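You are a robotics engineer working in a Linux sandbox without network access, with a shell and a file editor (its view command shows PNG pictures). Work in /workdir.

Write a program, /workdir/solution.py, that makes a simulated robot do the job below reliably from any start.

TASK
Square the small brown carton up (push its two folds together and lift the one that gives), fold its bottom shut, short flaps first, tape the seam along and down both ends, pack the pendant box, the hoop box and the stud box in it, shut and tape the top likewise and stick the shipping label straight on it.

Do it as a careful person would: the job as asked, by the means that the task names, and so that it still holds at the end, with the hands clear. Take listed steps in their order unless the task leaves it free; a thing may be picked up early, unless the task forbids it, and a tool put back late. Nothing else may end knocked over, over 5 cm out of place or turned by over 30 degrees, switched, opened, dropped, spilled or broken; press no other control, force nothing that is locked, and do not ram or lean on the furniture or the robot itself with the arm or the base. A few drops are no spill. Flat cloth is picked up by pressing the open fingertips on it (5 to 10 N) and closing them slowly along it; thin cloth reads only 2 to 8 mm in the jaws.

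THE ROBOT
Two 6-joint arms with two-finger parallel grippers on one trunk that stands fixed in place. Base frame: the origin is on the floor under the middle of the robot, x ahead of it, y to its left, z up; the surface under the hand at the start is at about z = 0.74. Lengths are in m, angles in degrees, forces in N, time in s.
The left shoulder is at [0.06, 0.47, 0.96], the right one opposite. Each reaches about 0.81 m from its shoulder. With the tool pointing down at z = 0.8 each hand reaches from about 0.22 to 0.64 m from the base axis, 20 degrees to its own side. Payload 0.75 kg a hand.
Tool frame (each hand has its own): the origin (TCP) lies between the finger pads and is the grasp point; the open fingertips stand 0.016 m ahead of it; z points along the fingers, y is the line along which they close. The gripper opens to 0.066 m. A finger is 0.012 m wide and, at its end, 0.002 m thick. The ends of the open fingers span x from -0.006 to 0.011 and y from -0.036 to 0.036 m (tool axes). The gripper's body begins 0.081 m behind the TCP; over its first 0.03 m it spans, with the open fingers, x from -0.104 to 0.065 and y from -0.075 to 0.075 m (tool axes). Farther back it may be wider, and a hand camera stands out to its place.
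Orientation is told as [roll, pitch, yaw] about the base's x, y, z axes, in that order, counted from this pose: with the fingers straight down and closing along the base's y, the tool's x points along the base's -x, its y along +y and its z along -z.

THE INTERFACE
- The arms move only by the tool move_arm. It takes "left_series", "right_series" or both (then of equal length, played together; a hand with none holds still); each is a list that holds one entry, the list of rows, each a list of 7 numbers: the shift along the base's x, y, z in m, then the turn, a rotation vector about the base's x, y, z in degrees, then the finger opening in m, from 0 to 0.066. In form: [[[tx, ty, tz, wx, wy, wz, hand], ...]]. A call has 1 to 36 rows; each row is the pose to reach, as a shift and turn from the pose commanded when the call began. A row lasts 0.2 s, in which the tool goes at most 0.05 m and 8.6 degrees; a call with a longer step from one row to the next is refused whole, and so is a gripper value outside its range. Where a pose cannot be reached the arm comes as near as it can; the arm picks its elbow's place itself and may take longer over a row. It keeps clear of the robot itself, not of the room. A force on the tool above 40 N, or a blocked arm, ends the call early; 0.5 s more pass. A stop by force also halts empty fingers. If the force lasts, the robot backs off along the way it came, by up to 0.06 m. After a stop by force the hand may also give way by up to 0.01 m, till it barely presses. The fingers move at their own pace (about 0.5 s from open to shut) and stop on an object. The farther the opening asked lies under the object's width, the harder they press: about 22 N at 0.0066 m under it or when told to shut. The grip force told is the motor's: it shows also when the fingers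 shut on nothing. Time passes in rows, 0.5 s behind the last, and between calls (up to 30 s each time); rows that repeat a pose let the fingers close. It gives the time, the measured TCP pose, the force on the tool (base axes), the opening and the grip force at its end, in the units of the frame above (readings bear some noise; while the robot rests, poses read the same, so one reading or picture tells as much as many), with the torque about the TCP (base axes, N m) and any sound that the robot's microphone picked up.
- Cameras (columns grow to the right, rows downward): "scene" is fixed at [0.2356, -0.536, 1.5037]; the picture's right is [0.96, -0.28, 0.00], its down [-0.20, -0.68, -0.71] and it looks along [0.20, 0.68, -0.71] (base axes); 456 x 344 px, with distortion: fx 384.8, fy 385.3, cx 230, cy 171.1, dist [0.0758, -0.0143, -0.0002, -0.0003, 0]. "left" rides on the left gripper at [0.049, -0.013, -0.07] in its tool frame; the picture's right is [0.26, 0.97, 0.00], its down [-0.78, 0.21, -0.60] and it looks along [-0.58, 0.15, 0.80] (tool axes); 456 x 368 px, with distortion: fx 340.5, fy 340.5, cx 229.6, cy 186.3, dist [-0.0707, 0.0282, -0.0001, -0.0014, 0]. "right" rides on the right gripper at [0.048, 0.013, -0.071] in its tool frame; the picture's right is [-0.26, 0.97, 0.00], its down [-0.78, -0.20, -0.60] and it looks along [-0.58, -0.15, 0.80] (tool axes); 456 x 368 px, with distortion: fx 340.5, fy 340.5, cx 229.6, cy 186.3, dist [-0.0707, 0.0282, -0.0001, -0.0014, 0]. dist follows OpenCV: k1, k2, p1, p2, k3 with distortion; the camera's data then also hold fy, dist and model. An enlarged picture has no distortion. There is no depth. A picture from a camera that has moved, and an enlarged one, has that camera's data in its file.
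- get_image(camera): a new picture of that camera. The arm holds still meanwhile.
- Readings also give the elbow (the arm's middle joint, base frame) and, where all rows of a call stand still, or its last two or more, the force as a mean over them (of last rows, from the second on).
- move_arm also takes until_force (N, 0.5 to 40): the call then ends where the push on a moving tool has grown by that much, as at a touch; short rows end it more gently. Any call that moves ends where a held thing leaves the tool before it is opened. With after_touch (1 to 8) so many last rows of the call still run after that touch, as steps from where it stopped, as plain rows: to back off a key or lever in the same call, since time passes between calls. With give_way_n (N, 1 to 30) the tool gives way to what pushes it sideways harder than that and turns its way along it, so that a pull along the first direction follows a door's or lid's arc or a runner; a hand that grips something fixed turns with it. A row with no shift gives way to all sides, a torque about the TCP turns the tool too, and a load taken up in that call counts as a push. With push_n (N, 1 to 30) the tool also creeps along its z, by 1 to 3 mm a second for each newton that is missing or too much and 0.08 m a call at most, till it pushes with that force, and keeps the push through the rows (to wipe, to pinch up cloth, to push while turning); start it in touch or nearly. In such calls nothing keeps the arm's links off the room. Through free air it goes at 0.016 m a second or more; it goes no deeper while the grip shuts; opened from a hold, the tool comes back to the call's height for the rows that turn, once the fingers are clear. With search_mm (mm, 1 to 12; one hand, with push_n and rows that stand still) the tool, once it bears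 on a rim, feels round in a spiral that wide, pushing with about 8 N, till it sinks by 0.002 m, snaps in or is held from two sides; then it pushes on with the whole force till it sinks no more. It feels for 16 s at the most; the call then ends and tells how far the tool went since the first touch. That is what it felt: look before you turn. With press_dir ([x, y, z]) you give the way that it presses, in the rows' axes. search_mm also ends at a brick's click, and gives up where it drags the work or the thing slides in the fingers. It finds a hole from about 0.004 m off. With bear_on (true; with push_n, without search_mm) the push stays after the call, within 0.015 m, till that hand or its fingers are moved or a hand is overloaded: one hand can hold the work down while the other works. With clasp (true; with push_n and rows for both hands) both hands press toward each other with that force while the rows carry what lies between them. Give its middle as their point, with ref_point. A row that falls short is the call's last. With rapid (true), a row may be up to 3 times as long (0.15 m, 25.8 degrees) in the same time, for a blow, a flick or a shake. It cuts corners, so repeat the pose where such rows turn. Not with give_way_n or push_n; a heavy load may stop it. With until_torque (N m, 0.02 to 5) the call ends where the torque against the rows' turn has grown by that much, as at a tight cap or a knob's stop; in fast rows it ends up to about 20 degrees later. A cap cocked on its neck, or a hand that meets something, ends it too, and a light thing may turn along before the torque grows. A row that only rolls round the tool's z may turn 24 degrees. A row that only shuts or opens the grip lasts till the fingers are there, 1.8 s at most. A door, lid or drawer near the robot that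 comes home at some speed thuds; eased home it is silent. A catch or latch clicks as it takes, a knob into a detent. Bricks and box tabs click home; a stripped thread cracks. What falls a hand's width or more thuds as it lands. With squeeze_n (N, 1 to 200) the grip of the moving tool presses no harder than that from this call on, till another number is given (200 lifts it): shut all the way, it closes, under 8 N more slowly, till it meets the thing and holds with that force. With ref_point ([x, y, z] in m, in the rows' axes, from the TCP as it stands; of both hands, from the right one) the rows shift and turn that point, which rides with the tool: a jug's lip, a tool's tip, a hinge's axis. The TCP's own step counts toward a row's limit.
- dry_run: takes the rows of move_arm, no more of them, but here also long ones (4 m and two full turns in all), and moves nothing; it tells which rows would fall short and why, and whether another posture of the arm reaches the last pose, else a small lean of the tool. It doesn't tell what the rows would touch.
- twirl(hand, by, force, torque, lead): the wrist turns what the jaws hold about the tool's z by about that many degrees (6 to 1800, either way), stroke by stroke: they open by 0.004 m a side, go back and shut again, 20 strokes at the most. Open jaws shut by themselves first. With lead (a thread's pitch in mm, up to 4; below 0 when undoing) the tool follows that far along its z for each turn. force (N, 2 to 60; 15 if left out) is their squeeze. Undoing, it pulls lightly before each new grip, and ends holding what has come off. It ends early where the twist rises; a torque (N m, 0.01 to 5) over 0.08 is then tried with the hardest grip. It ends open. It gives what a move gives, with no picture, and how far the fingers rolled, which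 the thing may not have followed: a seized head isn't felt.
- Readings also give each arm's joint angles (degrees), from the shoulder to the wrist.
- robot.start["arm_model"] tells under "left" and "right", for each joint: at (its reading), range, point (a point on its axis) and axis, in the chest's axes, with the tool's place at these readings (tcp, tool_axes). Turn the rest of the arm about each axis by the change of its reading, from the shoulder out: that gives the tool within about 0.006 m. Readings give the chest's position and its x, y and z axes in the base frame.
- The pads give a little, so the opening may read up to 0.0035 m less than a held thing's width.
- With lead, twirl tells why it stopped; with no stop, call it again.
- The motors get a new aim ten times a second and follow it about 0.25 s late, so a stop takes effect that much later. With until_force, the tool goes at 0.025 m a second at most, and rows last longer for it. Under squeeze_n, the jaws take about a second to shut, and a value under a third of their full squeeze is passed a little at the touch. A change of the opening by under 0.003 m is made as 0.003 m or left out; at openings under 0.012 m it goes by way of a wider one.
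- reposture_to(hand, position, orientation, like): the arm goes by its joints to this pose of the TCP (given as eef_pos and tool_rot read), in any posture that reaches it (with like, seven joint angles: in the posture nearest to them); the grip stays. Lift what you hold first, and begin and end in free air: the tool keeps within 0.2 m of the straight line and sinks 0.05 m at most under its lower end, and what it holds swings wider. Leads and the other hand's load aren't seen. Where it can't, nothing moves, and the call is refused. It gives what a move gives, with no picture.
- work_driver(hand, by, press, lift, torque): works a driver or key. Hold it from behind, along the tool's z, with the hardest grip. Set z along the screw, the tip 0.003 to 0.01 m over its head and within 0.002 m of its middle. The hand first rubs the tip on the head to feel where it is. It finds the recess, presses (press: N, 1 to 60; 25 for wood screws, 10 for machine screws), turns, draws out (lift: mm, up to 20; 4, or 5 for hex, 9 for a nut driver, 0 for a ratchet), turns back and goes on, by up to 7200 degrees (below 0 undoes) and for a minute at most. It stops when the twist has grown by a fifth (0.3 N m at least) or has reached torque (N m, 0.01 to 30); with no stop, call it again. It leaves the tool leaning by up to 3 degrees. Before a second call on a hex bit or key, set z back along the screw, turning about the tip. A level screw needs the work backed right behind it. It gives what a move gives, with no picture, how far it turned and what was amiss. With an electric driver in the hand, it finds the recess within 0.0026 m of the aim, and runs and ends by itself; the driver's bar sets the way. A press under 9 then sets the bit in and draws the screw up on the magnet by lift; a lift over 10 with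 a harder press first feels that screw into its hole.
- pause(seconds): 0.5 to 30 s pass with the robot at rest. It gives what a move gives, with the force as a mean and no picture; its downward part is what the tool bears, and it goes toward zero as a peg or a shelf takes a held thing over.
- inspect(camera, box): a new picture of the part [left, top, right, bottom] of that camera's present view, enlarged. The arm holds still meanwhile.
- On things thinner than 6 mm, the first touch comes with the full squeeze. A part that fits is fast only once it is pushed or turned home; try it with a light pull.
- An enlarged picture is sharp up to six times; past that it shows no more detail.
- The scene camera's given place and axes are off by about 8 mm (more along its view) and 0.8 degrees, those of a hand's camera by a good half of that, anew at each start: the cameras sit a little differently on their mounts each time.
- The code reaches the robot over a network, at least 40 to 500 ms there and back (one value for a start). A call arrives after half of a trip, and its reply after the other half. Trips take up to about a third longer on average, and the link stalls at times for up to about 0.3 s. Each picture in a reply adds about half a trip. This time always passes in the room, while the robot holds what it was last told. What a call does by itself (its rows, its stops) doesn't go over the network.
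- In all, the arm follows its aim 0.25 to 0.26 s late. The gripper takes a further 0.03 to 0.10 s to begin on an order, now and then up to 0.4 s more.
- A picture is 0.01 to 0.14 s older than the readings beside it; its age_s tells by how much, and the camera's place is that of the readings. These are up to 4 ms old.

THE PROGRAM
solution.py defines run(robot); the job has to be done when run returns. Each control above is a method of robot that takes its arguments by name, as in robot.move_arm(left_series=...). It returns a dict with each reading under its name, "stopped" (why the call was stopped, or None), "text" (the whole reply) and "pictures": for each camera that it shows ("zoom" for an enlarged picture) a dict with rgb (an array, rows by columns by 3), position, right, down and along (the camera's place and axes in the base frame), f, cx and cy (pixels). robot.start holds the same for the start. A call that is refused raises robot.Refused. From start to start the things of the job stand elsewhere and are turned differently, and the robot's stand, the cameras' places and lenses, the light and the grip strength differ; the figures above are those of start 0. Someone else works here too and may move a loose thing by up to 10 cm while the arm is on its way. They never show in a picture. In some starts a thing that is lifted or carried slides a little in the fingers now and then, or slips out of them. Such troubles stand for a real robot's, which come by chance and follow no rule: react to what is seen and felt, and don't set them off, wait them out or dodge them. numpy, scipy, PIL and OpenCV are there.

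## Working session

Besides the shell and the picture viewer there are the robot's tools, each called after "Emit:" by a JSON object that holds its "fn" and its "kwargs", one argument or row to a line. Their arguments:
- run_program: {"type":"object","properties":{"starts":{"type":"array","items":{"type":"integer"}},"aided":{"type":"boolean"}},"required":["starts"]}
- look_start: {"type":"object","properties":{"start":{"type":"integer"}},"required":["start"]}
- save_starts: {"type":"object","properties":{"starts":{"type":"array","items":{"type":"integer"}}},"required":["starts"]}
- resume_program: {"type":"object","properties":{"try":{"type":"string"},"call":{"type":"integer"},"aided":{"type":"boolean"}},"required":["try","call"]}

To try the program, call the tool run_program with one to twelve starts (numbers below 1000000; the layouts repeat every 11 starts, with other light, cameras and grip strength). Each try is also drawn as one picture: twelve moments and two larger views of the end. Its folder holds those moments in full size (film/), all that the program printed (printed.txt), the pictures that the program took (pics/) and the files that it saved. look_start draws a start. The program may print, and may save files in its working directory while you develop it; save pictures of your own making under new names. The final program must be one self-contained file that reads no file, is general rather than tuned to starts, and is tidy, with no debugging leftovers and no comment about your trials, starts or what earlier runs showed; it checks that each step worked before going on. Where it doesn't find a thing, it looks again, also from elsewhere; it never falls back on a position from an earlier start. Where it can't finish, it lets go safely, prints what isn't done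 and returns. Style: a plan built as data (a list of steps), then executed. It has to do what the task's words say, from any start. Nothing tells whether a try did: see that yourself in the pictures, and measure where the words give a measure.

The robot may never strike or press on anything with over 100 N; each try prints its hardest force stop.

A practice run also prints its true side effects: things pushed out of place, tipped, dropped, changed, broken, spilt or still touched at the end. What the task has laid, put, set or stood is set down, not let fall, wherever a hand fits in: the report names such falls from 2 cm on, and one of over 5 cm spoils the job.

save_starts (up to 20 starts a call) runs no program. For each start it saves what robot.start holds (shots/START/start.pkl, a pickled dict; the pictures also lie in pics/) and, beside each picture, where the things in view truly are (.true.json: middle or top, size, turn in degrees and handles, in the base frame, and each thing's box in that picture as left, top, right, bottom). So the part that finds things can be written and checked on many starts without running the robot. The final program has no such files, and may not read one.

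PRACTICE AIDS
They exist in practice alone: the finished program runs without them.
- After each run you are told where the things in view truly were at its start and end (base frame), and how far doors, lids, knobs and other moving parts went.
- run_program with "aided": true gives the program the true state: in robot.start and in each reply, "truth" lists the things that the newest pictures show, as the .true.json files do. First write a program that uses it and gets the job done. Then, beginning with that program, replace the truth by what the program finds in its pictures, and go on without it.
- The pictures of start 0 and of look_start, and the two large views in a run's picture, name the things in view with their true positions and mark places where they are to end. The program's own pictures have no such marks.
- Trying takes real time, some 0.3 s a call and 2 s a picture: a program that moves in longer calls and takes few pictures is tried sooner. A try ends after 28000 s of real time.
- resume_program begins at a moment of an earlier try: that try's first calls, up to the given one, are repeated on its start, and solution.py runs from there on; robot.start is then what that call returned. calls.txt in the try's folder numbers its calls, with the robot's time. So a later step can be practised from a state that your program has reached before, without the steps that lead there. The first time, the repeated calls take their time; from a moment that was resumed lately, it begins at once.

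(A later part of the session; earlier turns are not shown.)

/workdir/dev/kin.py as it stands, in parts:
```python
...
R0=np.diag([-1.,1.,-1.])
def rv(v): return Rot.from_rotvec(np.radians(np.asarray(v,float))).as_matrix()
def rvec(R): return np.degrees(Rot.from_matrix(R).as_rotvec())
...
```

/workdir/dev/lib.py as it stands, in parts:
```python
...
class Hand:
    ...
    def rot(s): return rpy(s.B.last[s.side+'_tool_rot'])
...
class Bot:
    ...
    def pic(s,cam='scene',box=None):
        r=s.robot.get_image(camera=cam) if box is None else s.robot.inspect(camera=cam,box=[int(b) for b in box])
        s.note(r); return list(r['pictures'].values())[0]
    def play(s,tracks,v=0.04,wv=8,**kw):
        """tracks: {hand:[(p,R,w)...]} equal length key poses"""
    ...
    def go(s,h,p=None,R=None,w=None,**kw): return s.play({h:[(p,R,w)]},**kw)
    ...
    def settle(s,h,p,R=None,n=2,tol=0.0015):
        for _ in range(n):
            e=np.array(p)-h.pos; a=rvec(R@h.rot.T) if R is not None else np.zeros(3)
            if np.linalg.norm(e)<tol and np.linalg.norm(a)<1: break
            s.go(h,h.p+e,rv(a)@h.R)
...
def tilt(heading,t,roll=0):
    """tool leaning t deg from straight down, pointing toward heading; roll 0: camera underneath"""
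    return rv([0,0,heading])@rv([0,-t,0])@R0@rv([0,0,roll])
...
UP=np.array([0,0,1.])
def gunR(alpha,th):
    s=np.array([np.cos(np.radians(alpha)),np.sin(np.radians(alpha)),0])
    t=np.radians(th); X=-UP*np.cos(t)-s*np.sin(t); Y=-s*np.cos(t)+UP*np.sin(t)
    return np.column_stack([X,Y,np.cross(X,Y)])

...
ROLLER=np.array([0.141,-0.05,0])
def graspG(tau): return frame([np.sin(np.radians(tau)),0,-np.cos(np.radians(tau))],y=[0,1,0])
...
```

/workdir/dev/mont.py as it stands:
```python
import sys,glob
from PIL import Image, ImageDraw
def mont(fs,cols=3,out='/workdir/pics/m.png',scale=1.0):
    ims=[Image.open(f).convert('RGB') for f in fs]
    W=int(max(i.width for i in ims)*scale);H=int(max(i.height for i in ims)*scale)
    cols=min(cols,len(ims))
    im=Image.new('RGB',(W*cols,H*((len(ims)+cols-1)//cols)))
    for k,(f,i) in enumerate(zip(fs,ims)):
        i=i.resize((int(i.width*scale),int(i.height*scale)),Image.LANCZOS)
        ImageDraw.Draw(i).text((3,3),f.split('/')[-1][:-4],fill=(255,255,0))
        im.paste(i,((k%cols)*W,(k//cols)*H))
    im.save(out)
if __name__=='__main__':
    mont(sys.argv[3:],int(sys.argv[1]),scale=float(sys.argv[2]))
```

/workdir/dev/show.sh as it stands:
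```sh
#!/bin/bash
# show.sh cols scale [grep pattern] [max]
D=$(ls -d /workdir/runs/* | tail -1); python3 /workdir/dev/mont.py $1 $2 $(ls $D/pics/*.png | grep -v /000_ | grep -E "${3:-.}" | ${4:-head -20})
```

Emit:
{"fn": "run_program", "kwargs": {
  "starts": [7],
  "aided": true
}}

```text
start 7: the program ran to its end; ended at 46 s after 34 calls; force stops 0; side effects: tape gun is still touched; picture: runs/010_start7/film.png
truly, at the start (base frame, m): pendant box middle [0.26, -0.044, 0.757], turned 0.0 degrees; small brown carton inside top [0.33, 0.275, 0.818], turned -90.0 degrees; hoop box middle [0.549, 0.082, 0.757], turned -180.0 degrees; stud box middle [0.413, -0.146, 0.757], turned 34.0 degrees; shipping label middle [0.563, -0.05, 0.815], turned -90.0 degrees; small brown carton right wall middle [0.37, 0.1, 0.744], turned to 2.0 degrees (shut 90.0, open 0.0); small brown carton left wall middle [0.37, 0.3, 0.748], turned to 2.0 degrees (shut 90.0, open 0.0); small brown carton back wall middle [0.37, 0.125, 0.751], turned to 178.0 degrees (shut 90.0, open 0.0); small brown carton right bottom flap middle [0.29, 0.1, 0.744], turned to -0.0 degrees (shut 90.0, open 0.0); small brown carton left top flap middle [0.45, 0.3, 0.748], turned to 0.0 degrees (shut 90.0, open 0.0); small brown carton front top flap middle [0.454, 0.275, 0.742], turned to 0.0 degrees (shut 90.0, open 0.0); small brown carton back bottom flap middle [0.286, 0.125, 0.751], turned to 0.0 degrees (shut 90.0, open 0.0); small brown carton right top flap middle [0.45, 0.1, 0.744], turned to -0.0 degrees (shut 90.0, open 0.0); small brown carton left bottom flap middle [0.29, 0.3, 0.748], turned to 0.0 degrees (shut 90.0, open 0.0); small brown carton back top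 flap middle [0.454, 0.125, 0.751], turned to 0.0 degrees (shut 90.0, open 0.0); small brown carton front bottom flap middle [0.286, 0.275, 0.742], turned to 0.0 degrees (shut 90.0, open 0.0)
truly, at the end (base frame, m): small brown carton middle [0.37, 0.275, 0.742], turned -90.0 degrees; pendant box middle [0.26, -0.044, 0.757], turned 0.0 degrees; small brown carton inside top [0.33, 0.275, 0.818], turned -90.0 degrees; hoop box middle [0.549, 0.082, 0.757], turned -180.0 degrees; stud box middle [0.413, -0.146, 0.757], turned 34.0 degrees; shipping label middle [0.563, -0.05, 0.815], turned -90.0 degrees; red tape gun middle [0.38, 0.162, 0.961], turned -12.0 degrees; label feeder middle [0.601, -0.05, 0.777], turned -90.0 degrees; small brown carton right top flap middle [0.45, 0.1, 0.744], turned to 0.1 degrees (shut 90.0, open 0.0); small brown carton back top flap middle [0.454, 0.125, 0.751], turned to 0.3 degrees (shut 90.0, open 0.0); small brown carton right wall middle [0.37, 0.1, 0.744], turned to 2.0 degrees (shut 90.0, open 0.0); small brown carton back wall middle [0.37, 0.125, 0.751], turned to 178.0 degrees (shut 90.0, open 0.0); small brown carton right bottom flap middle [0.29, 0.1, 0.744], turned to -0.0 degrees (shut 90.0, open 0.0); small brown carton back bottom flap middle [0.286, 0.125, 0.751], turned to 0.0 degrees (shut 90.0, open 0.0); small brown carton left wall middle [0.37, 0.3, 0.748], turned to 2.0 degrees (shut 90.0, open 0.0); small brown carton front bottom flap middle [0.286, 0.275, 0.742], turned to -0.0 degrees (shut 90.0, open 0.0)
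truly, parts that move: small brown carton right wall turns from 90 (shut) to 0 (open) degrees: 2 at the start, 2 to 2 on the way, 2 at the end; small brown carton left wall turns from 90 (shut) to 0 (open) degrees: 2 at the start, 2 to 2 on the way, 2 at the end; small brown carton back wall turns from 90 (shut) to 0 (open) degrees: 178 at the start, 178 to 178 on the way, 178 at the end; small brown carton right bottom flap turns from 90 (shut) to 0 (open) degrees: -0 at the start, -0 to -0 on the way, -0 at the end; small brown carton left top flap turns from 90 (shut) to 0 (open) degrees: 0 at the start, 0 to 0 on the way, 0 at the end; small brown carton front top flap turns from 90 (shut) to 0 (open) degrees: 0 at the start, 0 to 0 on the way, 0 at the end; small brown carton back bottom flap turns from 90 (shut) to 0 (open) degrees: 0 at the start, 0 to 0 on the way, 0 at the end; small brown carton right top flap turns from 90 (shut) to 0 (open) degrees: -0 at the start, -0 to 0.1 on the way, 0.1 at the end
.1508,   92.6418])]
l [0.3713 0.0493 1.0387] dp [ 1.3  2.3 -2.3] dR [ 3.8 -0.5 -2.6] F [-4.1  9.6 -5.6] w 0.0217 [ 69.6  19.5  81.6 -51.8  67.8 -98.9]
[ 0.4603 -0.0222  0.8733] [-0.2544  0.4296 -0.8665] [array([  38.7639,   55.3323,   41.4105,   30.063 ,   80.103 , -101.0378]), array([  38.7585,   55.2799,   41.4999, -149.9208,  -80.0729,   78.9291])]
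l [0.3713 0.0473 0.9916] dp [4.4 1.5 3.8] dR [ 4.1 -1.4 -2.4] F [ 0.1  0.7 -1. ] w 0.0217
    [0.378, 0.024, 0.918] -13.0 108 [[0.348, 0.047, 1.005]] [0.759, 1.077] []
   stopped: stopped in row 2 (left hand): the force on the tool changed by as much as was asked; the commanded pose now lies on the row's line, as far along as the tool got
l [0.3762 0.042  0.9753] dp [0. 0. 0.] dR [0. 0. 0.] F [-0.6  2.6 -0.7] w 0.0217
    [0.385, 0.019, 0.902] -13.0 110 [[0.352, 0.043, 0.988]] [0.743, 1.061] []
l [0.3765 0.0415 0.9752] dp [ 0.3 -0.5  5.9] dR [-0.2 -0.2 -0. ] F [-0.6 -3.1  3.7] w 0.0217
l [0.3734 0.0645 0.9758] dp [-2.8 -7.5  6.5] dR [-0.5 -0.7 -0.9] F [ 2.6 -8.7  3.2] w 0.0217 [0.06, -0.35, -0.08]
l [0.3741 0.0954 0.9769] dp [-2.1 -6.6  7.6] dR [-0.6 -0.7 -0.9] F [ 3.4 -7.2  3.5] w 0.0217 [0.07, -0.41, -0.1]
    [0.382, 0.072, 0.904] -15.0 111 [[0.349, 0.098, 0.989]] [0.745, 1.062] []
l [0.3737 0.1245 0.9782] dp [-2.5 -7.5  8.9] dR [-0.6 -0.7 -0.9] F [ 3.2 -7.   3.8] w 0.0217 [0.03, -0.31, -0.05]
l [0.3733 0.1546 0.9792] dp [-2.9 -7.4  9.9] dR [-0.7 -0.7 -1. ] F [ 2.8 -6.1  2.9] w 0.0217 [0.09, -0.35, -0.05]
    [0.381, 0.131, 0.906] -15.0 111 [[0.348, 0.157, 0.991]] [0.747, 1.065] []
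l [0.372  0.1638 0.9804] dp [-4.2 -3.2 -3.9] dR [ 0.1  0.8 -0.1] F [ 3.7 -7.4 -6.5] w 0.0217 [0.03, -0.04, -0.04]
    [0.378, 0.141, 0.907] -13.0 110 [[0.347, 0.166, 0.993]] [0.748, 1.066] []
l [0.371  0.1717 0.9893] dp [ -5.2  -0.3 -10. ] dR [0.9 1.4 0.1] F [-0.1 -0.9 -8. ] w 0.0217 [0.04, 0.04, -0.04]
    [0.377, 0.149, 0.915] -11.0 109 [[0.346, 0.173, 1.002]] [0.757, 1.074] []
l [0.3735 0.1772 1.0039] dp [ -2.7   0.2 -10.4] dR [0.9 1.4 0.1] F [ 0.  -0.9 -9.6] w 0.0217 [0.06, 0.03, 0.0]
    [0.38, 0.154, 0.93] -12.0 109 [[0.349, 0.178, 1.017]] [0.772, 1.089] []
l [0.3729 0.1831 1.0194] dp [-3.3  1.1 -9.9] dR [0.8 1.5 0. ] F [ 0.5 -1.2 -9.3] w 0.0217 [0.05, 0.05, 0.0]
    [0.379, 0.16, 0.947] -12.0 109 [[0.348, 0.184, 1.034]] [0.788, 1.106] []
l [0.3732 0.1862 1.034 ] dp [ -3.   -0.8 -10.3] dR [0.8 1.5 0. ] F [-0.8 -1.2 -9.6] w 0.0217 [0.06, 0.02, 0.0]
    [0.38, 0.162, 0.961] -12.0 109 [[0.349, 0.186, 1.048]] [0.803, 1.12] []
```

```bash
cd /workdir; dev/show.sh 5 0.8
```

```text
(no output)
```

View /workdir/pics/m.png

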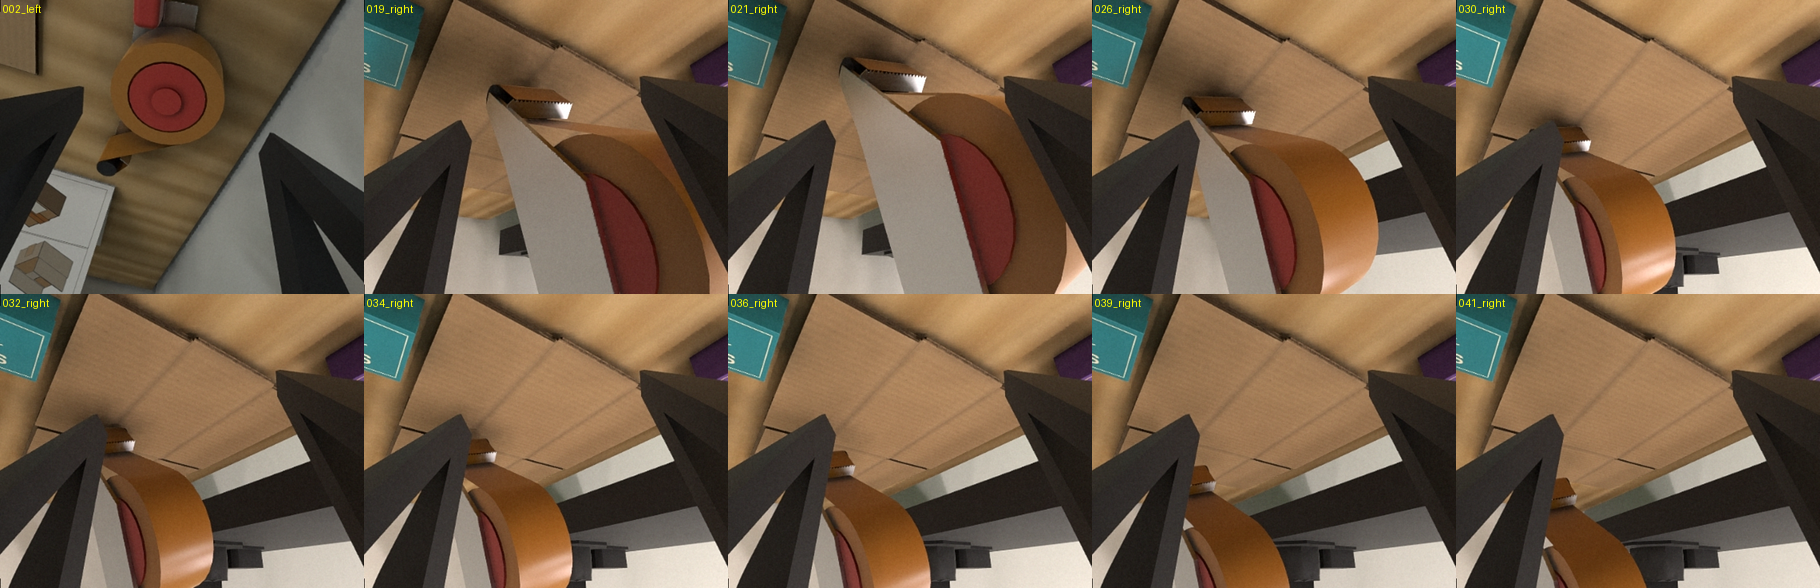

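```bash
cd /workdir; cat >> dev/lib.py <<'E'
from scipy.optimize import least_squares
def true_gun(B,guess):
    t=B.truth['red tape gun']; c=np.array(t['centre']); h=np.array(t['handles'][0])
    def res(x):
        R=rv(x)@guess
        f=(abs(R[2])*[0.1535,0.0625,0.029]).sum()
        return np.r_[(c+R@[-0.0934,-0.017,0]-h)/0.0005,(np.degrees(np.arccos(R[2,2]))-t['tilt'])/0.4,
                     ((np.degrees(np.arctan2(R[1,0],R[0,0]))-t['yaw']+180)%360-180)*np.hypot(R[0,0],R[1,0])/0.5,x/4]
    R=rv(least_squares(res,np.zeros(3),loss='soft_l1').x)@guess
    return c,R
E
grep -n . runs/010_start7/calls.txt | sed -n 8,18p
cat > solution.py <<'E'
import sys,time; sys.path.insert(0,'/workdir/dev')
from lib import *
def run(robot):
    B=Bot(robot); L,R=B.L,B.R; L.w=0
    G=graspG(59)
    def look(pic=True):
        B.pic('right'); c,Rg=true_gun(B,L.rot@G.T); r=c+Rg@ROLLER
        print('   roller',r,'err',rvec(Rg@gunR(90,0).T).round(1),'inhand',(Rg.T@(L.pos-c)),rvec(Rg.T@L.rot@G.T).round(1)); return r,Rg
    def put(r,Rg,r1,Rg1,**kw):
        D=Rg1@Rg.T; B.go(L,r1+D@(L.p-r),D@L.R,**kw)
    for k in range(2):
        r,Rg=look(); put(r,Rg,np.array([0.37,0.07,0.79]),gunR(90,0),v=0.02,wv=4)
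    look()
    B.go(L,L.p-0.06*UP,until_force=10); print(L); look()
    B.go(L,L.p-0.008*UP); print(L)
    for k in range(4):
        B.go(L,L.p+[0,0.025,0],v=0.01); print(L,B.last['left_ft_torque'])
        if k%2: look()
    for k in range(5):
        B.go(L,L.p+[0,0.0,0.02],v=0.01); print(L,B.last['left_ft_torque']); look()
E
```

```text
8:8 11.4 s move_arm
9:9 13.8 s move_arm
10:10 16.4 s move_arm
11:11 23.2 s move_arm
12:12 28.5 s move_arm
13:13 29.6 s move_arm
14:14 30.4 s move_arm
15:15 30.6 s get_image
16:16 33.1 s move_arm
17:17 33.2 s get_image
18:18 34.2 s move_arm
```

Emit:
{"fn": "resume_program", "kwargs": {
  "try": "010_start7",
  "call": 15,
  "aided": true
}}

```text
start 7: the program ran to its end; ended at 50 s after 24 calls; force stops 0; side effects: tape gun is still touched; picture: runs/011_start7/film.png
truly, at the start (base frame, m): pendant box middle [0.26, -0.044, 0.757], turned 0.0 degrees; small brown carton inside top [0.33, 0.275, 0.818], turned -90.0 degrees; hoop box middle [0.549, 0.082, 0.757], turned -180.0 degrees; stud box middle [0.413, -0.146, 0.757], turned 34.0 degrees; shipping label middle [0.563, -0.05, 0.815], turned -90.0 degrees; small brown carton right wall middle [0.37, 0.1, 0.744], turned to 2.0 degrees (shut 90.0, open 0.0); small brown carton left wall middle [0.37, 0.3, 0.748], turned to 2.0 degrees (shut 90.0, open 0.0); small brown carton back wall middle [0.37, 0.125, 0.751], turned to 178.0 degrees (shut 90.0, open 0.0); small brown carton right bottom flap middle [0.29, 0.1, 0.744], turned to -0.0 degrees (shut 90.0, open 0.0); small brown carton left top flap middle [0.45, 0.3, 0.748], turned to 0.0 degrees (shut 90.0, open 0.0); small brown carton front top flap middle [0.454, 0.275, 0.742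], turned to 0.0 degrees (shut 90.0, open 0.0); small brown carton back bottom flap middle [0.286, 0.125, 0.751], turned to 0.0 degrees (shut 90.0, open 0.0); small brown carton right top flap middle [0.45, 0.1, 0.744], turned to -0.0 degrees (shut 90.0, open 0.0); small brown carton left bottom flap middle [0.29, 0.3, 0.748], turned to 0.0 degrees (shut 90.0, open 0.0); small brown carton back top flap middle [0.454, 0.125, 0.751], turned to 0.0 degrees (shut 90.0, open 0.0); small brown carton front bottom flap middle [0.286, 0.275, 0.742], turned to 0.0 degrees (shut 90.0, open 0.0)
truly, at the end (base frame, m): pendant box middle [0.26, -0.044, 0.757], turned 0.0 degrees; small brown carton inside top [0.33, 0.275, 0.818], turned -90.0 degrees; hoop box middle [0.549, 0.082, 0.757], turned -180.0 degrees; stud box middle [0.413, -0.146, 0.757], turned 34.0 degrees; shipping label middle [0.563, -0.05, 0.815], turned -90.0 degrees; red tape gun middle [0.37, 0.12, 0.979], turned 141.0 degrees; label feeder middle [0.601, -0.05, 0.777], turned -90.0 degrees; small brown carton right top flap middle [0.45, 0.1, 0.744], turned to 0.0 degrees (shut 90.0, open 0.0); small brown carton back top flap middle [0.454, 0.125, 0.751], turned to 0.0 degrees (shut 90.0, open 0.0); small brown carton right wall middle [0.37, 0.1, 0.744], turned to 2.0 degrees (shut 90.0, open 0.0); small brown carton back wall middle [0.37, 0.125, 0.751], turned to 178.0 degrees (shut 90.0, open 0.0); small brown carton right bottom flap middle [0.29, 0.1, 0.744], turned to 0.0 degrees (shut 90.0, open 0.0); small brown carton back bottom flap middle [0.286, 0.125, 0.751], turned to 0.0 degrees (shut 90.0, open 0.0); black fan pendant middle [0.505, -0.315, 0.77], turned -90.0 degrees; gold fan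 pendant middle [0.541, -0.315, 0.77], turned -90.0 degrees; small brown carton front top flap middle [0.454, 0.275, 0.742], turned to 0.0 degrees (shut 90.0, open 0.0)
truly, parts that move: small brown carton right wall turns from 90 (shut) to 0 (open) degrees: 2 at the start, 2 to 2 on the way, 2 at the end; small brown carton left wall turns from 90 (shut) to 0 (open) degrees: 2 at the start, 2 to 2 on the way, 2 at the end; small brown carton back wall turns from 90 (shut) to 0 (open) degrees: 178 at the start, 178 to 178 on the way, 178 at the end; small brown carton right bottom flap turns from 90 (shut) to 0 (open) degrees: -0 at the start, -0 to -0 on the way, 0 at the end; small brown carton left top flap turns from 90 (shut) to 0 (open) degrees: 0 at the start, 0 to 0 on the way, 0 at the end; small brown carton front top flap turns from 90 (shut) to 0 (open) degrees: 0 at the start, 0 to 0 on the way, 0 at the end; small brown carton back bottom flap turns from 90 (shut) to 0 (open) degrees: 0 at the start, 0 to 0 on the way, 0 at the end; small brown carton right top flap turns from 90 (shut) to 0 (open) degrees: -0 at the start, -0 to -0 on the way, 0 at the end
   # taken
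   roller [0.4205 0.0644 0.7804] err [ -4.3 -18.2   2.8] inhand [-0.0733 -0.0173 -0.0178] [ 3.3  1.2 -4. ]
   roller [0.3747 0.0592 0.7841] err [-1.1 -1.1 -2.5] inhand [-0.0727 -0.0226 -0.0148] [ 1.  -0.3 -5.4]
   roller [0.3673 0.0701 0.791 ] err [ 0.  -0.  -0.3] inhand [-0.073  -0.0213 -0.0155] [ 1.2 -0.2 -5.5]
   stopped: stopped in row 2 (left hand): the force on the tool changed by as much as was asked; the commanded pose now lies on the row's line, as far along as the tool got
l [0.3851 0.0425 0.9754] dp [0. 0. 0.] dR [0. 0. 0.] F [-4.2  6.1 -2.7] w 0.0217
   roller [0.3663 0.0714 0.7611] err [0.1 0.8 0.8] inhand [-0.0736 -0.0215 -0.0153] [ 2.   1.  -4.8]
l [0.3864 0.0409 0.9754] dp [ 1.3 -1.6  8. ] dR [-0.6 -0.6 -0.1] F [ 1.1 -3.1  6.9] w 0.0217
l [0.3847 0.0603 0.9761] dp [-0.4 -7.2  8.7] dR [-0.9 -0.9 -0.5] F [ 2.7 -9.4  7.2] w 0.0217 [0.13, 0.07, -0.03]
l [0.3847 0.0847 0.977 ] dp [-0.4 -7.8  9.6] dR [-1.2 -1.  -0.6] F [ 3.8 -7.6  7. ] w 0.0217 [0.11, 0.07, -0.02]
   roller [0.3703 0.1106 0.7625] err [-0.6  0.1 -2.8] inhand [-0.0732 -0.0228 -0.0155] [-0.9  1.2 -4.4]
l [0.3854 0.1095 0.9782] dp [ 0.3 -8.  10.8] dR [-1.6 -1.1 -0.2] F [ 1.7 -8.8  7.8] w 0.0217 [0.03, 0.16, 0.1]
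l [0.3853 0.1332 0.979 ] dp [ 0.2 -9.3 11.6] dR [-1.9 -1.2 -0.2] F [ 1.6 -6.3  9.3] w 0.0217 [0.0, 0.19, 0.13]
   roller [0.3709 0.1546 0.7645] err [-1.8 -0.1 -0.7] inhand [-0.0727 -0.0221 -0.0152] [ 0.8  1.2 -4.9]
l [0.3849 0.1445 0.9788] dp [-0.2  2.  -8.6] dR [0.5 0.8 0.6] F [-2.3  3.6 -8. ] w 0.0217 [0.05, -0.09, 0.07]
   roller [0.3622 0.1748 0.7657] err [0.7 1.9 0.2] inhand [-0.0731 -0.0224 -0.0156] [ 0.9  1.3 -4.7]
l [0.3848 0.1448 0.9945] dp [ -0.3   2.3 -12.9] dR [1.2 1.2 0.7] F [ 0.4 -0.6 -8.9] w 0.0217 [0.03, -0.15, 0.02]
   roller [0.3613 0.1794 0.7818] err [1.8 2.  0.9] inhand [-0.0734 -0.0219 -0.0155] [ 1.5  1.  -4.4]
l [0.3858 0.143  1.0131] dp [  0.7   0.5 -14.3] dR [1.2 1.3 0.7] F [ 0.7 -2.2 -9.5] w 0.0217 [0.07, -0.16, 0.06]
   roller [0.3623 0.1774 0.8008] err [1.8 2.  0.9] inhand [-0.073  -0.0221 -0.0155] [ 1.5  0.9 -4.4]
l [0.3863 0.1421 1.0321] dp [  1.2  -0.4 -15.3] dR [1.2 1.2 1. ] F [ 0.  -1.2 -7.9] w 0.0217 [0.04, -0.17, 0.03]
   roller [0.3641 0.1742 0.8203] err [1.3 1.9 0.3] inhand [-0.0721 -0.0227 -0.015 ] [ 0.6  0.8 -4.9]
l [0.3873 0.1403 1.0519] dp [  2.2  -2.2 -15.5] dR [1.2 1.2 0.9] F [ 0.6 -0.9 -8.5] w 0.0217 [0.05, -0.15, 0.06]
   roller [0.3653 0.1732 0.8393] err [1.3 1.9 0.1] inhand [-0.0729 -0.0219 -0.015 ] [ 0.5  0.8 -4.9]
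```

```bash
cd /workdir; dev/show.sh 5 0.8 . "tail -10"
```

```text
(no output)
```

View /workdir/pics/m.png

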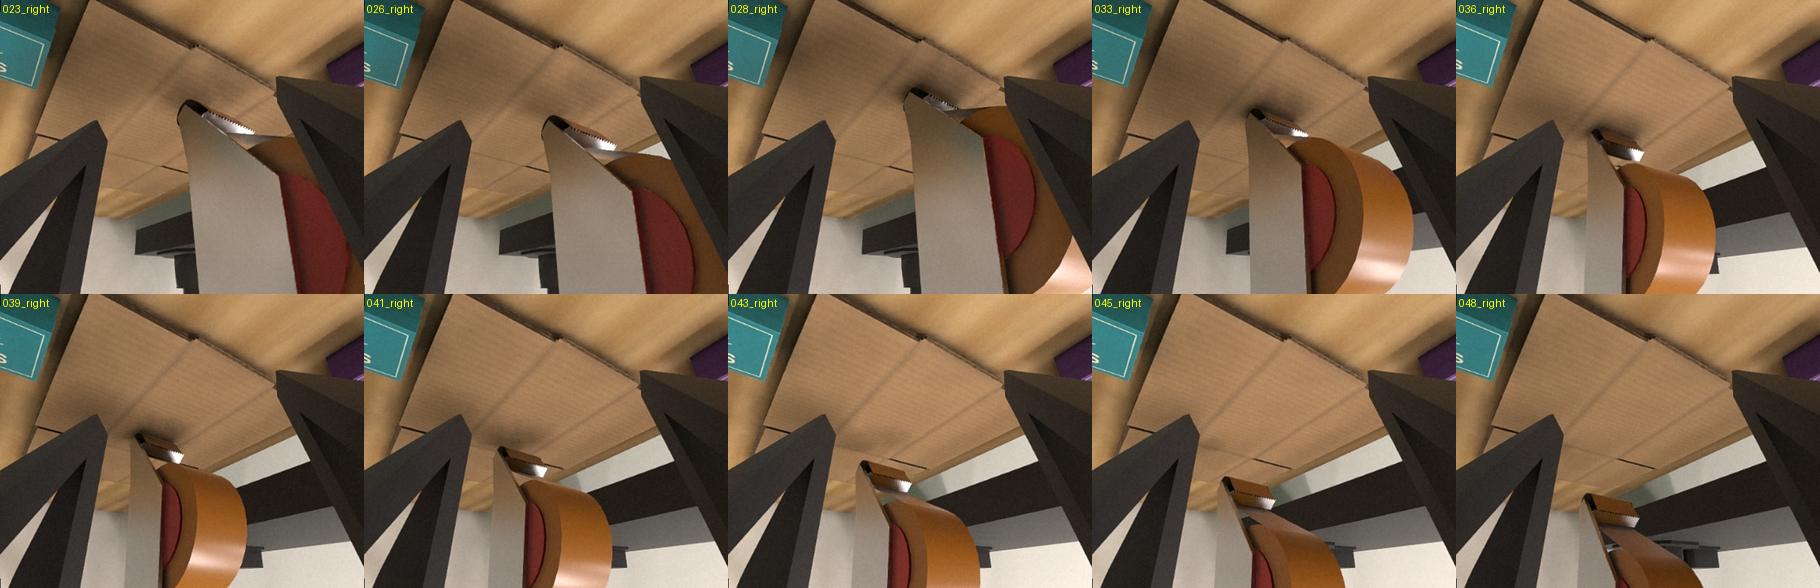

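```bash
cd /workdir; cat > solution.py <<'E'
import sys,time; sys.path.insert(0,'/workdir/dev')
from lib import *
def run(robot):
    B=Bot(robot); L,R=B.L,B.R; L.w=0
    G=graspG(59)
    def look(pic=True):
        B.pic('right'); c,Rg=true_gun(B,L.rot@G.T); r=c+Rg@ROLLER
        print('   roller',r,'err',rvec(Rg@gunR(90,0).T).round(1),'inhand',(Rg.T@(L.pos-c)),rvec(Rg.T@L.rot@G.T).round(1),B.truth['carton back wall']['centre']); return r,Rg
    def put(r,Rg,r1,Rg1,n=6,**kw):
        a=rvec(Rg1@Rg.T); B.play({L:[(r+(r1-r)*k/n+rv(a*k/n)@(L.p-r),rv(a*k/n)@L.R) for k in range(1,n+1)]},**kw)
    for k in range(2):
        r,Rg=look(); put(r,Rg,np.array([0.37,0.12,0.79]),gunR(90,-40),v=0.02,wv=4)
    B.go(L,L.p-0.06*UP,until_force=10); print(L)
    B.go(L,L.p-0.012*UP); print(L); r,Rg=look()
    put(r,Rg,r,gunR(90,-15),v=0.01); print(L); look()
    for k in range(2):
        B.go(L,L.p+[0,0.04,0],v=0.01); print(L,B.last['left_ft_torque']);look()
    for k in range(4):
        B.go(L,L.p+[0,0.0,0.025],v=0.01); print(L,B.last['left_ft_torque']); look()
E
```

```text
(no output)
```

Emit:
{"fn": "resume_program", "kwargs": {
  "try": "010_start7",
  "call": 15,
  "aided": true
}}

```text
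start 7: the program ran to its end; ended at 50 s after 21 calls; force stops 0; side effects: tape gun is still touched; picture: runs/012_start7/film.png
truly, at the start (base frame, m): pendant box middle [0.26, -0.044, 0.757], turned 0.0 degrees; small brown carton inside top [0.33, 0.275, 0.818], turned -90.0 degrees; hoop box middle [0.549, 0.082, 0.757], turned -180.0 degrees; stud box middle [0.413, -0.146, 0.757], turned 34.0 degrees; shipping label middle [0.563, -0.05, 0.815], turned -90.0 degrees; small brown carton right wall middle [0.37, 0.1, 0.744], turned to 2.0 degrees (shut 90.0, open 0.0); small brown carton left wall middle [0.37, 0.3, 0.748], turned to 2.0 degrees (shut 90.0, open 0.0); small brown carton back wall middle [0.37, 0.125, 0.751], turned to 178.0 degrees (shut 90.0, open 0.0); small brown carton right bottom flap middle [0.29, 0.1, 0.744], turned to -0.0 degrees (shut 90.0, open 0.0); small brown carton left top flap middle [0.45, 0.3, 0.748], turned to 0.0 degrees (shut 90.0, open 0.0); small brown carton front top flap middle [0.454, 0.275, 0.742], turned to 0.0 degrees (shut 90.0, open 0.0); small brown carton back bottom flap middle [0.286, 0.125, 0.751], turned to 0.0 degrees (shut 90.0, open 0.0); small brown carton right top flap middle [0.45, 0.1, 0.744], turned to -0.0 degrees (shut 90.0, open 0.0); small brown carton left bottom flap middle [0.29, 0.3, 0.748], turned to 0.0 degrees (shut 90.0, open 0.0); small brown carton back top flap middle [0.454, 0.125, 0.751], turned to 0.0 degrees (shut 90.0, open 0.0); small brown carton front bottom flap middle [0.286, 0.275, 0.742], turned to 0.0 degrees (shut 90.0, open 0.0)
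truly, at the end (base frame, m): pendant box middle [0.26, -0.044, 0.757], turned 0.0 degrees; small brown carton inside top [0.33, 0.275, 0.818], turned -90.0 degrees; hoop box middle [0.549, 0.082, 0.757], turned -180.0 degrees; stud box middle [0.413, -0.146, 0.757], turned 34.0 degrees; shipping label middle [0.563, -0.05, 0.815], turned -90.0 degrees; red tape gun middle [0.402, 0.103, 0.982], turned 95.0 degrees; label feeder middle [0.601, -0.05, 0.777], turned -90.0 degrees; small brown carton right top flap middle [0.45, 0.1, 0.744], turned to 0.0 degrees (shut 90.0, open 0.0); small brown carton back top flap middle [0.454, 0.125, 0.751], turned to 0.0 degrees (shut 90.0, open 0.0); small brown carton right wall middle [0.37, 0.1, 0.744], turned to 2.0 degrees (shut 90.0, open 0.0); small brown carton back wall middle [0.37, 0.125, 0.751], turned to 178.0 degrees (shut 90.0, open 0.0); small brown carton right bottom flap middle [0.29, 0.1, 0.744], turned to 0.0 degrees (shut 90.0, open 0.0); small brown carton back bottom flap middle [0.286, 0.125, 0.751], turned to 0.0 degrees (shut 90.0, open 0.0); black fan pendant middle [0.505, -0.315, 0.77], turned -90.0 degrees; gold fan pendant middle [0.541, -0.315, 0.77], turned -90.0 degrees; small brown carton front top flap middle [0.454, 0.275, 0.742], turned to 0.0 degrees (shut 90.0, open 0.0)
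truly, parts that move: small brown carton right wall turns from 90 (shut) to 0 (open) degrees: 2 at the start, 2 to 2 on the way, 2 at the end; small brown carton left wall turns from 90 (shut) to 0 (open) degrees: 2 at the start, 2 to 2 on the way, 2 at the end; small brown carton back wall turns from 90 (shut) to 0 (open) degrees: 178 at the start, 178 to 178 on the way, 178 at the end; small brown carton right bottom flap turns from 90 (shut) to 0 (open) degrees: -0 at the start, -0 to -0 on the way, 0 at the end; small brown carton left top flap turns from 90 (shut) to 0 (open) degrees: 0 at the start, 0 to 0 on the way, 0 at the end; small brown carton front top flap turns from 90 (shut) to 0 (open) degrees: 0 at the start, 0 to 0 on the way, 0 at the end; small brown carton back bottom flap turns from 90 (shut) to 0 (open) degrees: 0 at the start, 0 to 0 on the way, 0 at the end; small brown carton right top flap turns from 90 (shut) to 0 (open) degrees: -0 at the start, -0 to -0 on the way, 0 at the end
 hand out of reach, approached as far as the arm can: row 8 (row 8: the arm is stretched; short by 0.009 m and 3.0 degrees)
   roller [0.409  0.0616 0.7759] err [16.5 -9.2 -1.6] inhand [-0.0478 -0.0255 -0.0056] [  2.8  -1.9 -11.3] [0.37, 0.125, 0.751]
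   # left hand out of reach, approached as far as the arm can: row 2 (row 2: the arm is stretched; short by 0.003 m and 3.0 degrees)
   stopped: stopped in row 1 (left hand): the force on the tool changed by as much as was asked; the commanded pose now lies on the row's line, as far along as the tool got
l [ 0.3821 -0.0136  0.9516] dp [0. 0. 0.] dR [0. 0. 0.] F [-6.  14.3 -1.2] w 0.0217
l [ 0.3831 -0.011   0.9453] dp [1.  2.6 5.7] dR [ 0.3 -1.2 -0.1] F [ 1.8 -6.2  6. ] w 0.0227
   roller [0.4006 0.1255 0.7643] err [30.4 -8.3 -3.5] inhand [-0.0843 -0.0242 -0.0178] [-0.5  0.1  1.9] [0.37, 0.125, 0.749]
l [0.4113 0.0311 0.9646] dp [-5.6 -7.1 -5.9] dR [ 0.2 -0.5 -0.3] F [  4.9 -14.5   4.2] w 0.0227
   roller [0.396  0.1048 0.7615] err [12.7  0.1  0.7] inhand [-0.0734 -0.0226 -0.0144] [ 0.8 -0.3 -0.2] [0.37, 0.125, 0.749]
l [0.4133 0.0725 0.9671] dp [-3.6 -5.7 -3.4] dR [-0.3 -0.2  0.3] F [  6.1 -10.6   1.2] w 0.0225 [0.44, 0.1, -0.01]
   roller [0.3958 0.1445 0.7636] err [12.1  0.2  1.6] inhand [-0.0731 -0.0219 -0.0155] [ 1.2 -0.5 -0.2] [0.37, 0.125, 0.749]
l [0.415  0.1132 0.9688] dp [-1.9 -5.  -1.7] dR [-0.5 -0.3  0.4] F [  5.2 -10.3   0.6] w 0.0225 [0.38, 0.11, 0.01]
   roller [0.3988 0.1845 0.7646] err [12.1  0.1  0.9] inhand [-0.0736 -0.0229 -0.0151] [ 0.4 -0.6 -0. ] [0.37, 0.125, 0.751]
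l [0.4132 0.1163 0.9775] dp [ -3.7  -1.9 -18. ] dR [0.6 0.9 1.2] F [ 0.5 -2.5 -9. ] w 0.0217 [0.05, -0.1, 0.04]
   roller [0.3922 0.1763 0.769 ] err [8.5 1.3 1.6] inhand [-0.0745 -0.0211 -0.0149] [ 0.3 -0.6 -4.7] [0.37, 0.125, 0.751]
l [0.4148 0.116  1.0029] dp [ -2.1  -2.2 -17.6] dR [0.5 0.9 1.1] F [ 0.6 -1.7 -8.9] w 0.0217 [0.02, -0.16, 0.05]
   roller [0.3949 0.1753 0.794 ] err [8.5 1.2 1.1] inhand [-0.0748 -0.022  -0.0145] [-0.2 -0.7 -4.6] [0.37, 0.125, 0.751]
l [0.4147 0.1159 1.03  ] dp [ -2.2  -2.3 -15.5] dR [0.5 0.9 1. ] F [ 0.  -1.8 -8.7] w 0.0217 [0.03, -0.15, 0.07]
   roller [0.3952 0.1753 0.822 ] err [8.5 1.  2.3] inhand [-0.0738 -0.0215 -0.0141] [ 1.2 -0.8 -4.7] [0.37, 0.125, 0.751]
l [0.4157 0.1142 1.058 ] dp [ -1.2  -4.  -12.5] dR [0.  0.7 1.1] F [-1.9  1.5 -8.1] w 0.0217 [0.02, -0.16, 0.04]
   roller [0.398  0.1732 0.85  ] err [8.5 0.5 2.6] inhand [-0.0737 -0.0217 -0.0137] [ 1.4 -1.  -4.2] [0.37, 0.125, 0.751]
```

```bash
cd /workdir; dev/show.sh 5 0.8 . "tail -10"
```

```text
(no output)
```

View /workdir/pics/m.png

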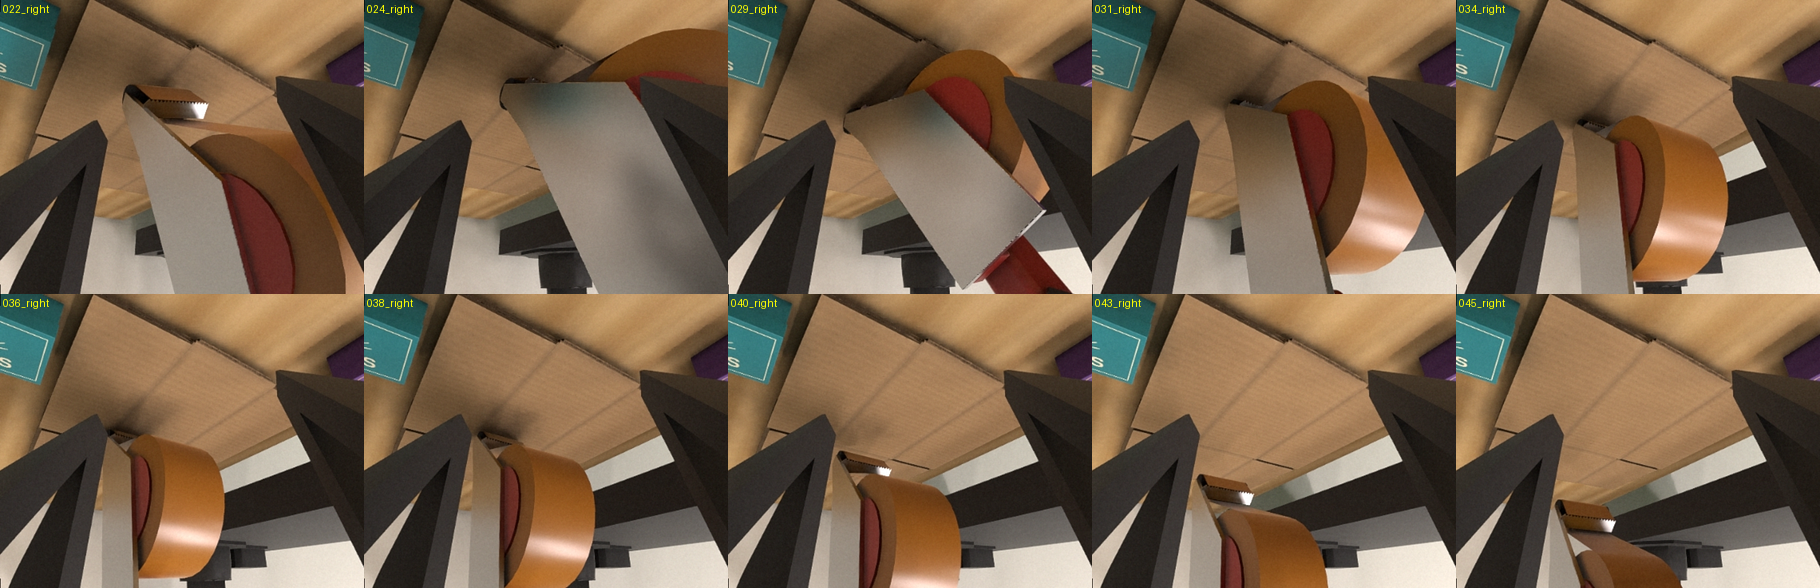

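```bash
cd /workdir
cat > dev/stages.py <<'E'
from lib import *
T=0.74
def tcp(tip,R): return np.array(tip,float)-0.016*R[:,2]
def true_carton(B,cams=('scene',),quiet=False):
    B.truth={k:v for k,v in B.truth.items() if 'carton' not in k}
    for c in cams: B.pic(c)
    E={k[7:]:v for k,v in B.truth.items() if k.startswith('carton ') and 'pivot' in v}
    phi=[(180-v['now'] if k=='back wall' else v['now']) for k,v in E.items() if 'wall' in k]
    phi=phi[0] if phi else 90.
    c,s=np.cos(np.radians(phi)),np.sin(np.radians(phi)); a=np.array([0.1,0,0]); b=0.075*np.array([c,0,s]); v=np.array([0,1.,0]); n=np.array([s,0,-c])
    M={'right wall':(a-b,-v),'back wall':(a+b,-v),'left wall':(b-a,-v)}
    for nm,sg in (('bottom',-1),('top',1)):
        M[f'front {nm} flap']=(-b+sg*0.0457*v-[0,0,0.0015],sg*a/0.1); M[f'back {nm} flap']=(b+sg*0.0457*v+[0,0,0.002],-sg*a/0.1)
        M[f'left {nm} flap']=(-a+sg*0.0418*v-0.002*n,-sg*b/0.075); M[f'right {nm} flap']=(a+sg*0.0418*v+0.002*n,sg*b/0.075)
    P=np.array([M[k][0] for k in E]); Q=np.array([E[k]['pivot'] for k in E])
    R=Rot.align_vectors(np.vstack([Q-Q.mean(0),[0.03*np.array(E[k]['axis']) for k in E]]),np.vstack([P-P.mean(0),[0.03*M[k][1] for k in E]]))[0].as_matrix()
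    o=Q.mean(0)-R@P.mean(0)
    if not quiet: print(f"  t{B.last['time_s']} carton",o.round(3),'u',R[:,0].round(2),'v',R[:,1].round(2),'phi',phi,' '.join(k[0]+k.split()[1][0].replace('b','B')+f":{v['now']:.0f}" for k,v in sorted(E.items()) if 'flap' in k))
    return o,R,phi
def park(B):
    B.play({B.L:[([0.33,0.42,1.05],R0)],B.R:[([0.33,-0.42,1.05],R0)]})
def move_box(B,h,name,dest,yaw):
    t=B.truth[name]; y=(t['yaw']-(45 if h.side=='right' else -45)+90)%180-90+(45 if h.side=='right' else -45)
    R=rv([0,0,y])@R0; p=np.array(t['centre'])+0.005*UP
    B.play({h:[(p+0.12*UP,R,0.066),(p+0.05*UP,)]}); B.settle(h,p+0.05*UP,R)
    B.go(h,h.p-0.05*UP,v=0.02); B.go(h,w=0); print(name,h)
    R1=rv([0,0,yaw])@R0; d=np.array([*dest,p[2]])
    B.play({h:[(h.p+0.1*UP,),(d+0.1*UP,R1),(d+0.03*UP,)]}); B.settle(h,d+0.02*UP,R1,n=1); B.go(h,h.p-0.024*UP,v=0.01); B.go(h,w=0.066); B.go(h,h.p+0.1*UP)
def touch_down(B,h,tip,R,w):
    p=tcp([tip[0],tip[1],T+0.035],R)
    B.play({h:[(p+0.06*UP,R,w),(p,)]}); B.settle(h,p,R)
    B.go(h,h.p-0.04*UP,until_force=6); print('touch',h)
E
cat > solution.py <<'E'
import sys,time; sys.path.insert(0,'/workdir/dev')
from stages import *
def run(robot):
    B=Bot(robot); L,R=B.L,B.R; B.scene=robot.start['pictures']['scene']
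    move_box(B,R,'pendant box',[0.29,-0.42],0)
    move_box(B,R,'stud box',[0.29,-0.32],0)
    park(B); o,Rc,phi=true_carton(B); x=o[0]; yl,yr=o[1]+0.175,o[1]-0.175
    # slide the blank to the right, pressing on it
    touch_down(B,L,[x,o[1]],rv([0,0,-90])@R0,0.066)
    B.go(L,L.p-0.005*UP); B.go(L,L.p+[0,-0.08,0],v=0.015); print(L); B.go(L,L.p+0.15*UP)
    o,Rc,phi=true_carton(B); x=o[0]; yl,yr=o[1]+0.175,o[1]-0.175
    RR=tilt(90,45); RL=tilt(-90,30)
    touch_down(B,R,[x,yr-0.02],RR,0.06); B.go(R,R.p+[0,0.018,0.001])
    touch_down(B,L,[x,yl+0.02],RL,0.06); B.go(L,L.p+[0,-0.018,0.002])
    B.go(L,L.p+[0,-0.012,0]); print(L,R)
    true_carton(B)
    p0=L.p.copy()
    for a in range(10,81,10):
        B.go(L,p0+[0,-0.2*(1-np.cos(np.radians(a))),0.2*np.sin(np.radians(a))],tilt(-90,30+a*0.4),v=0.01); print(a,L,R.force)
        true_carton(B)
E
```

```text
(no output)
```

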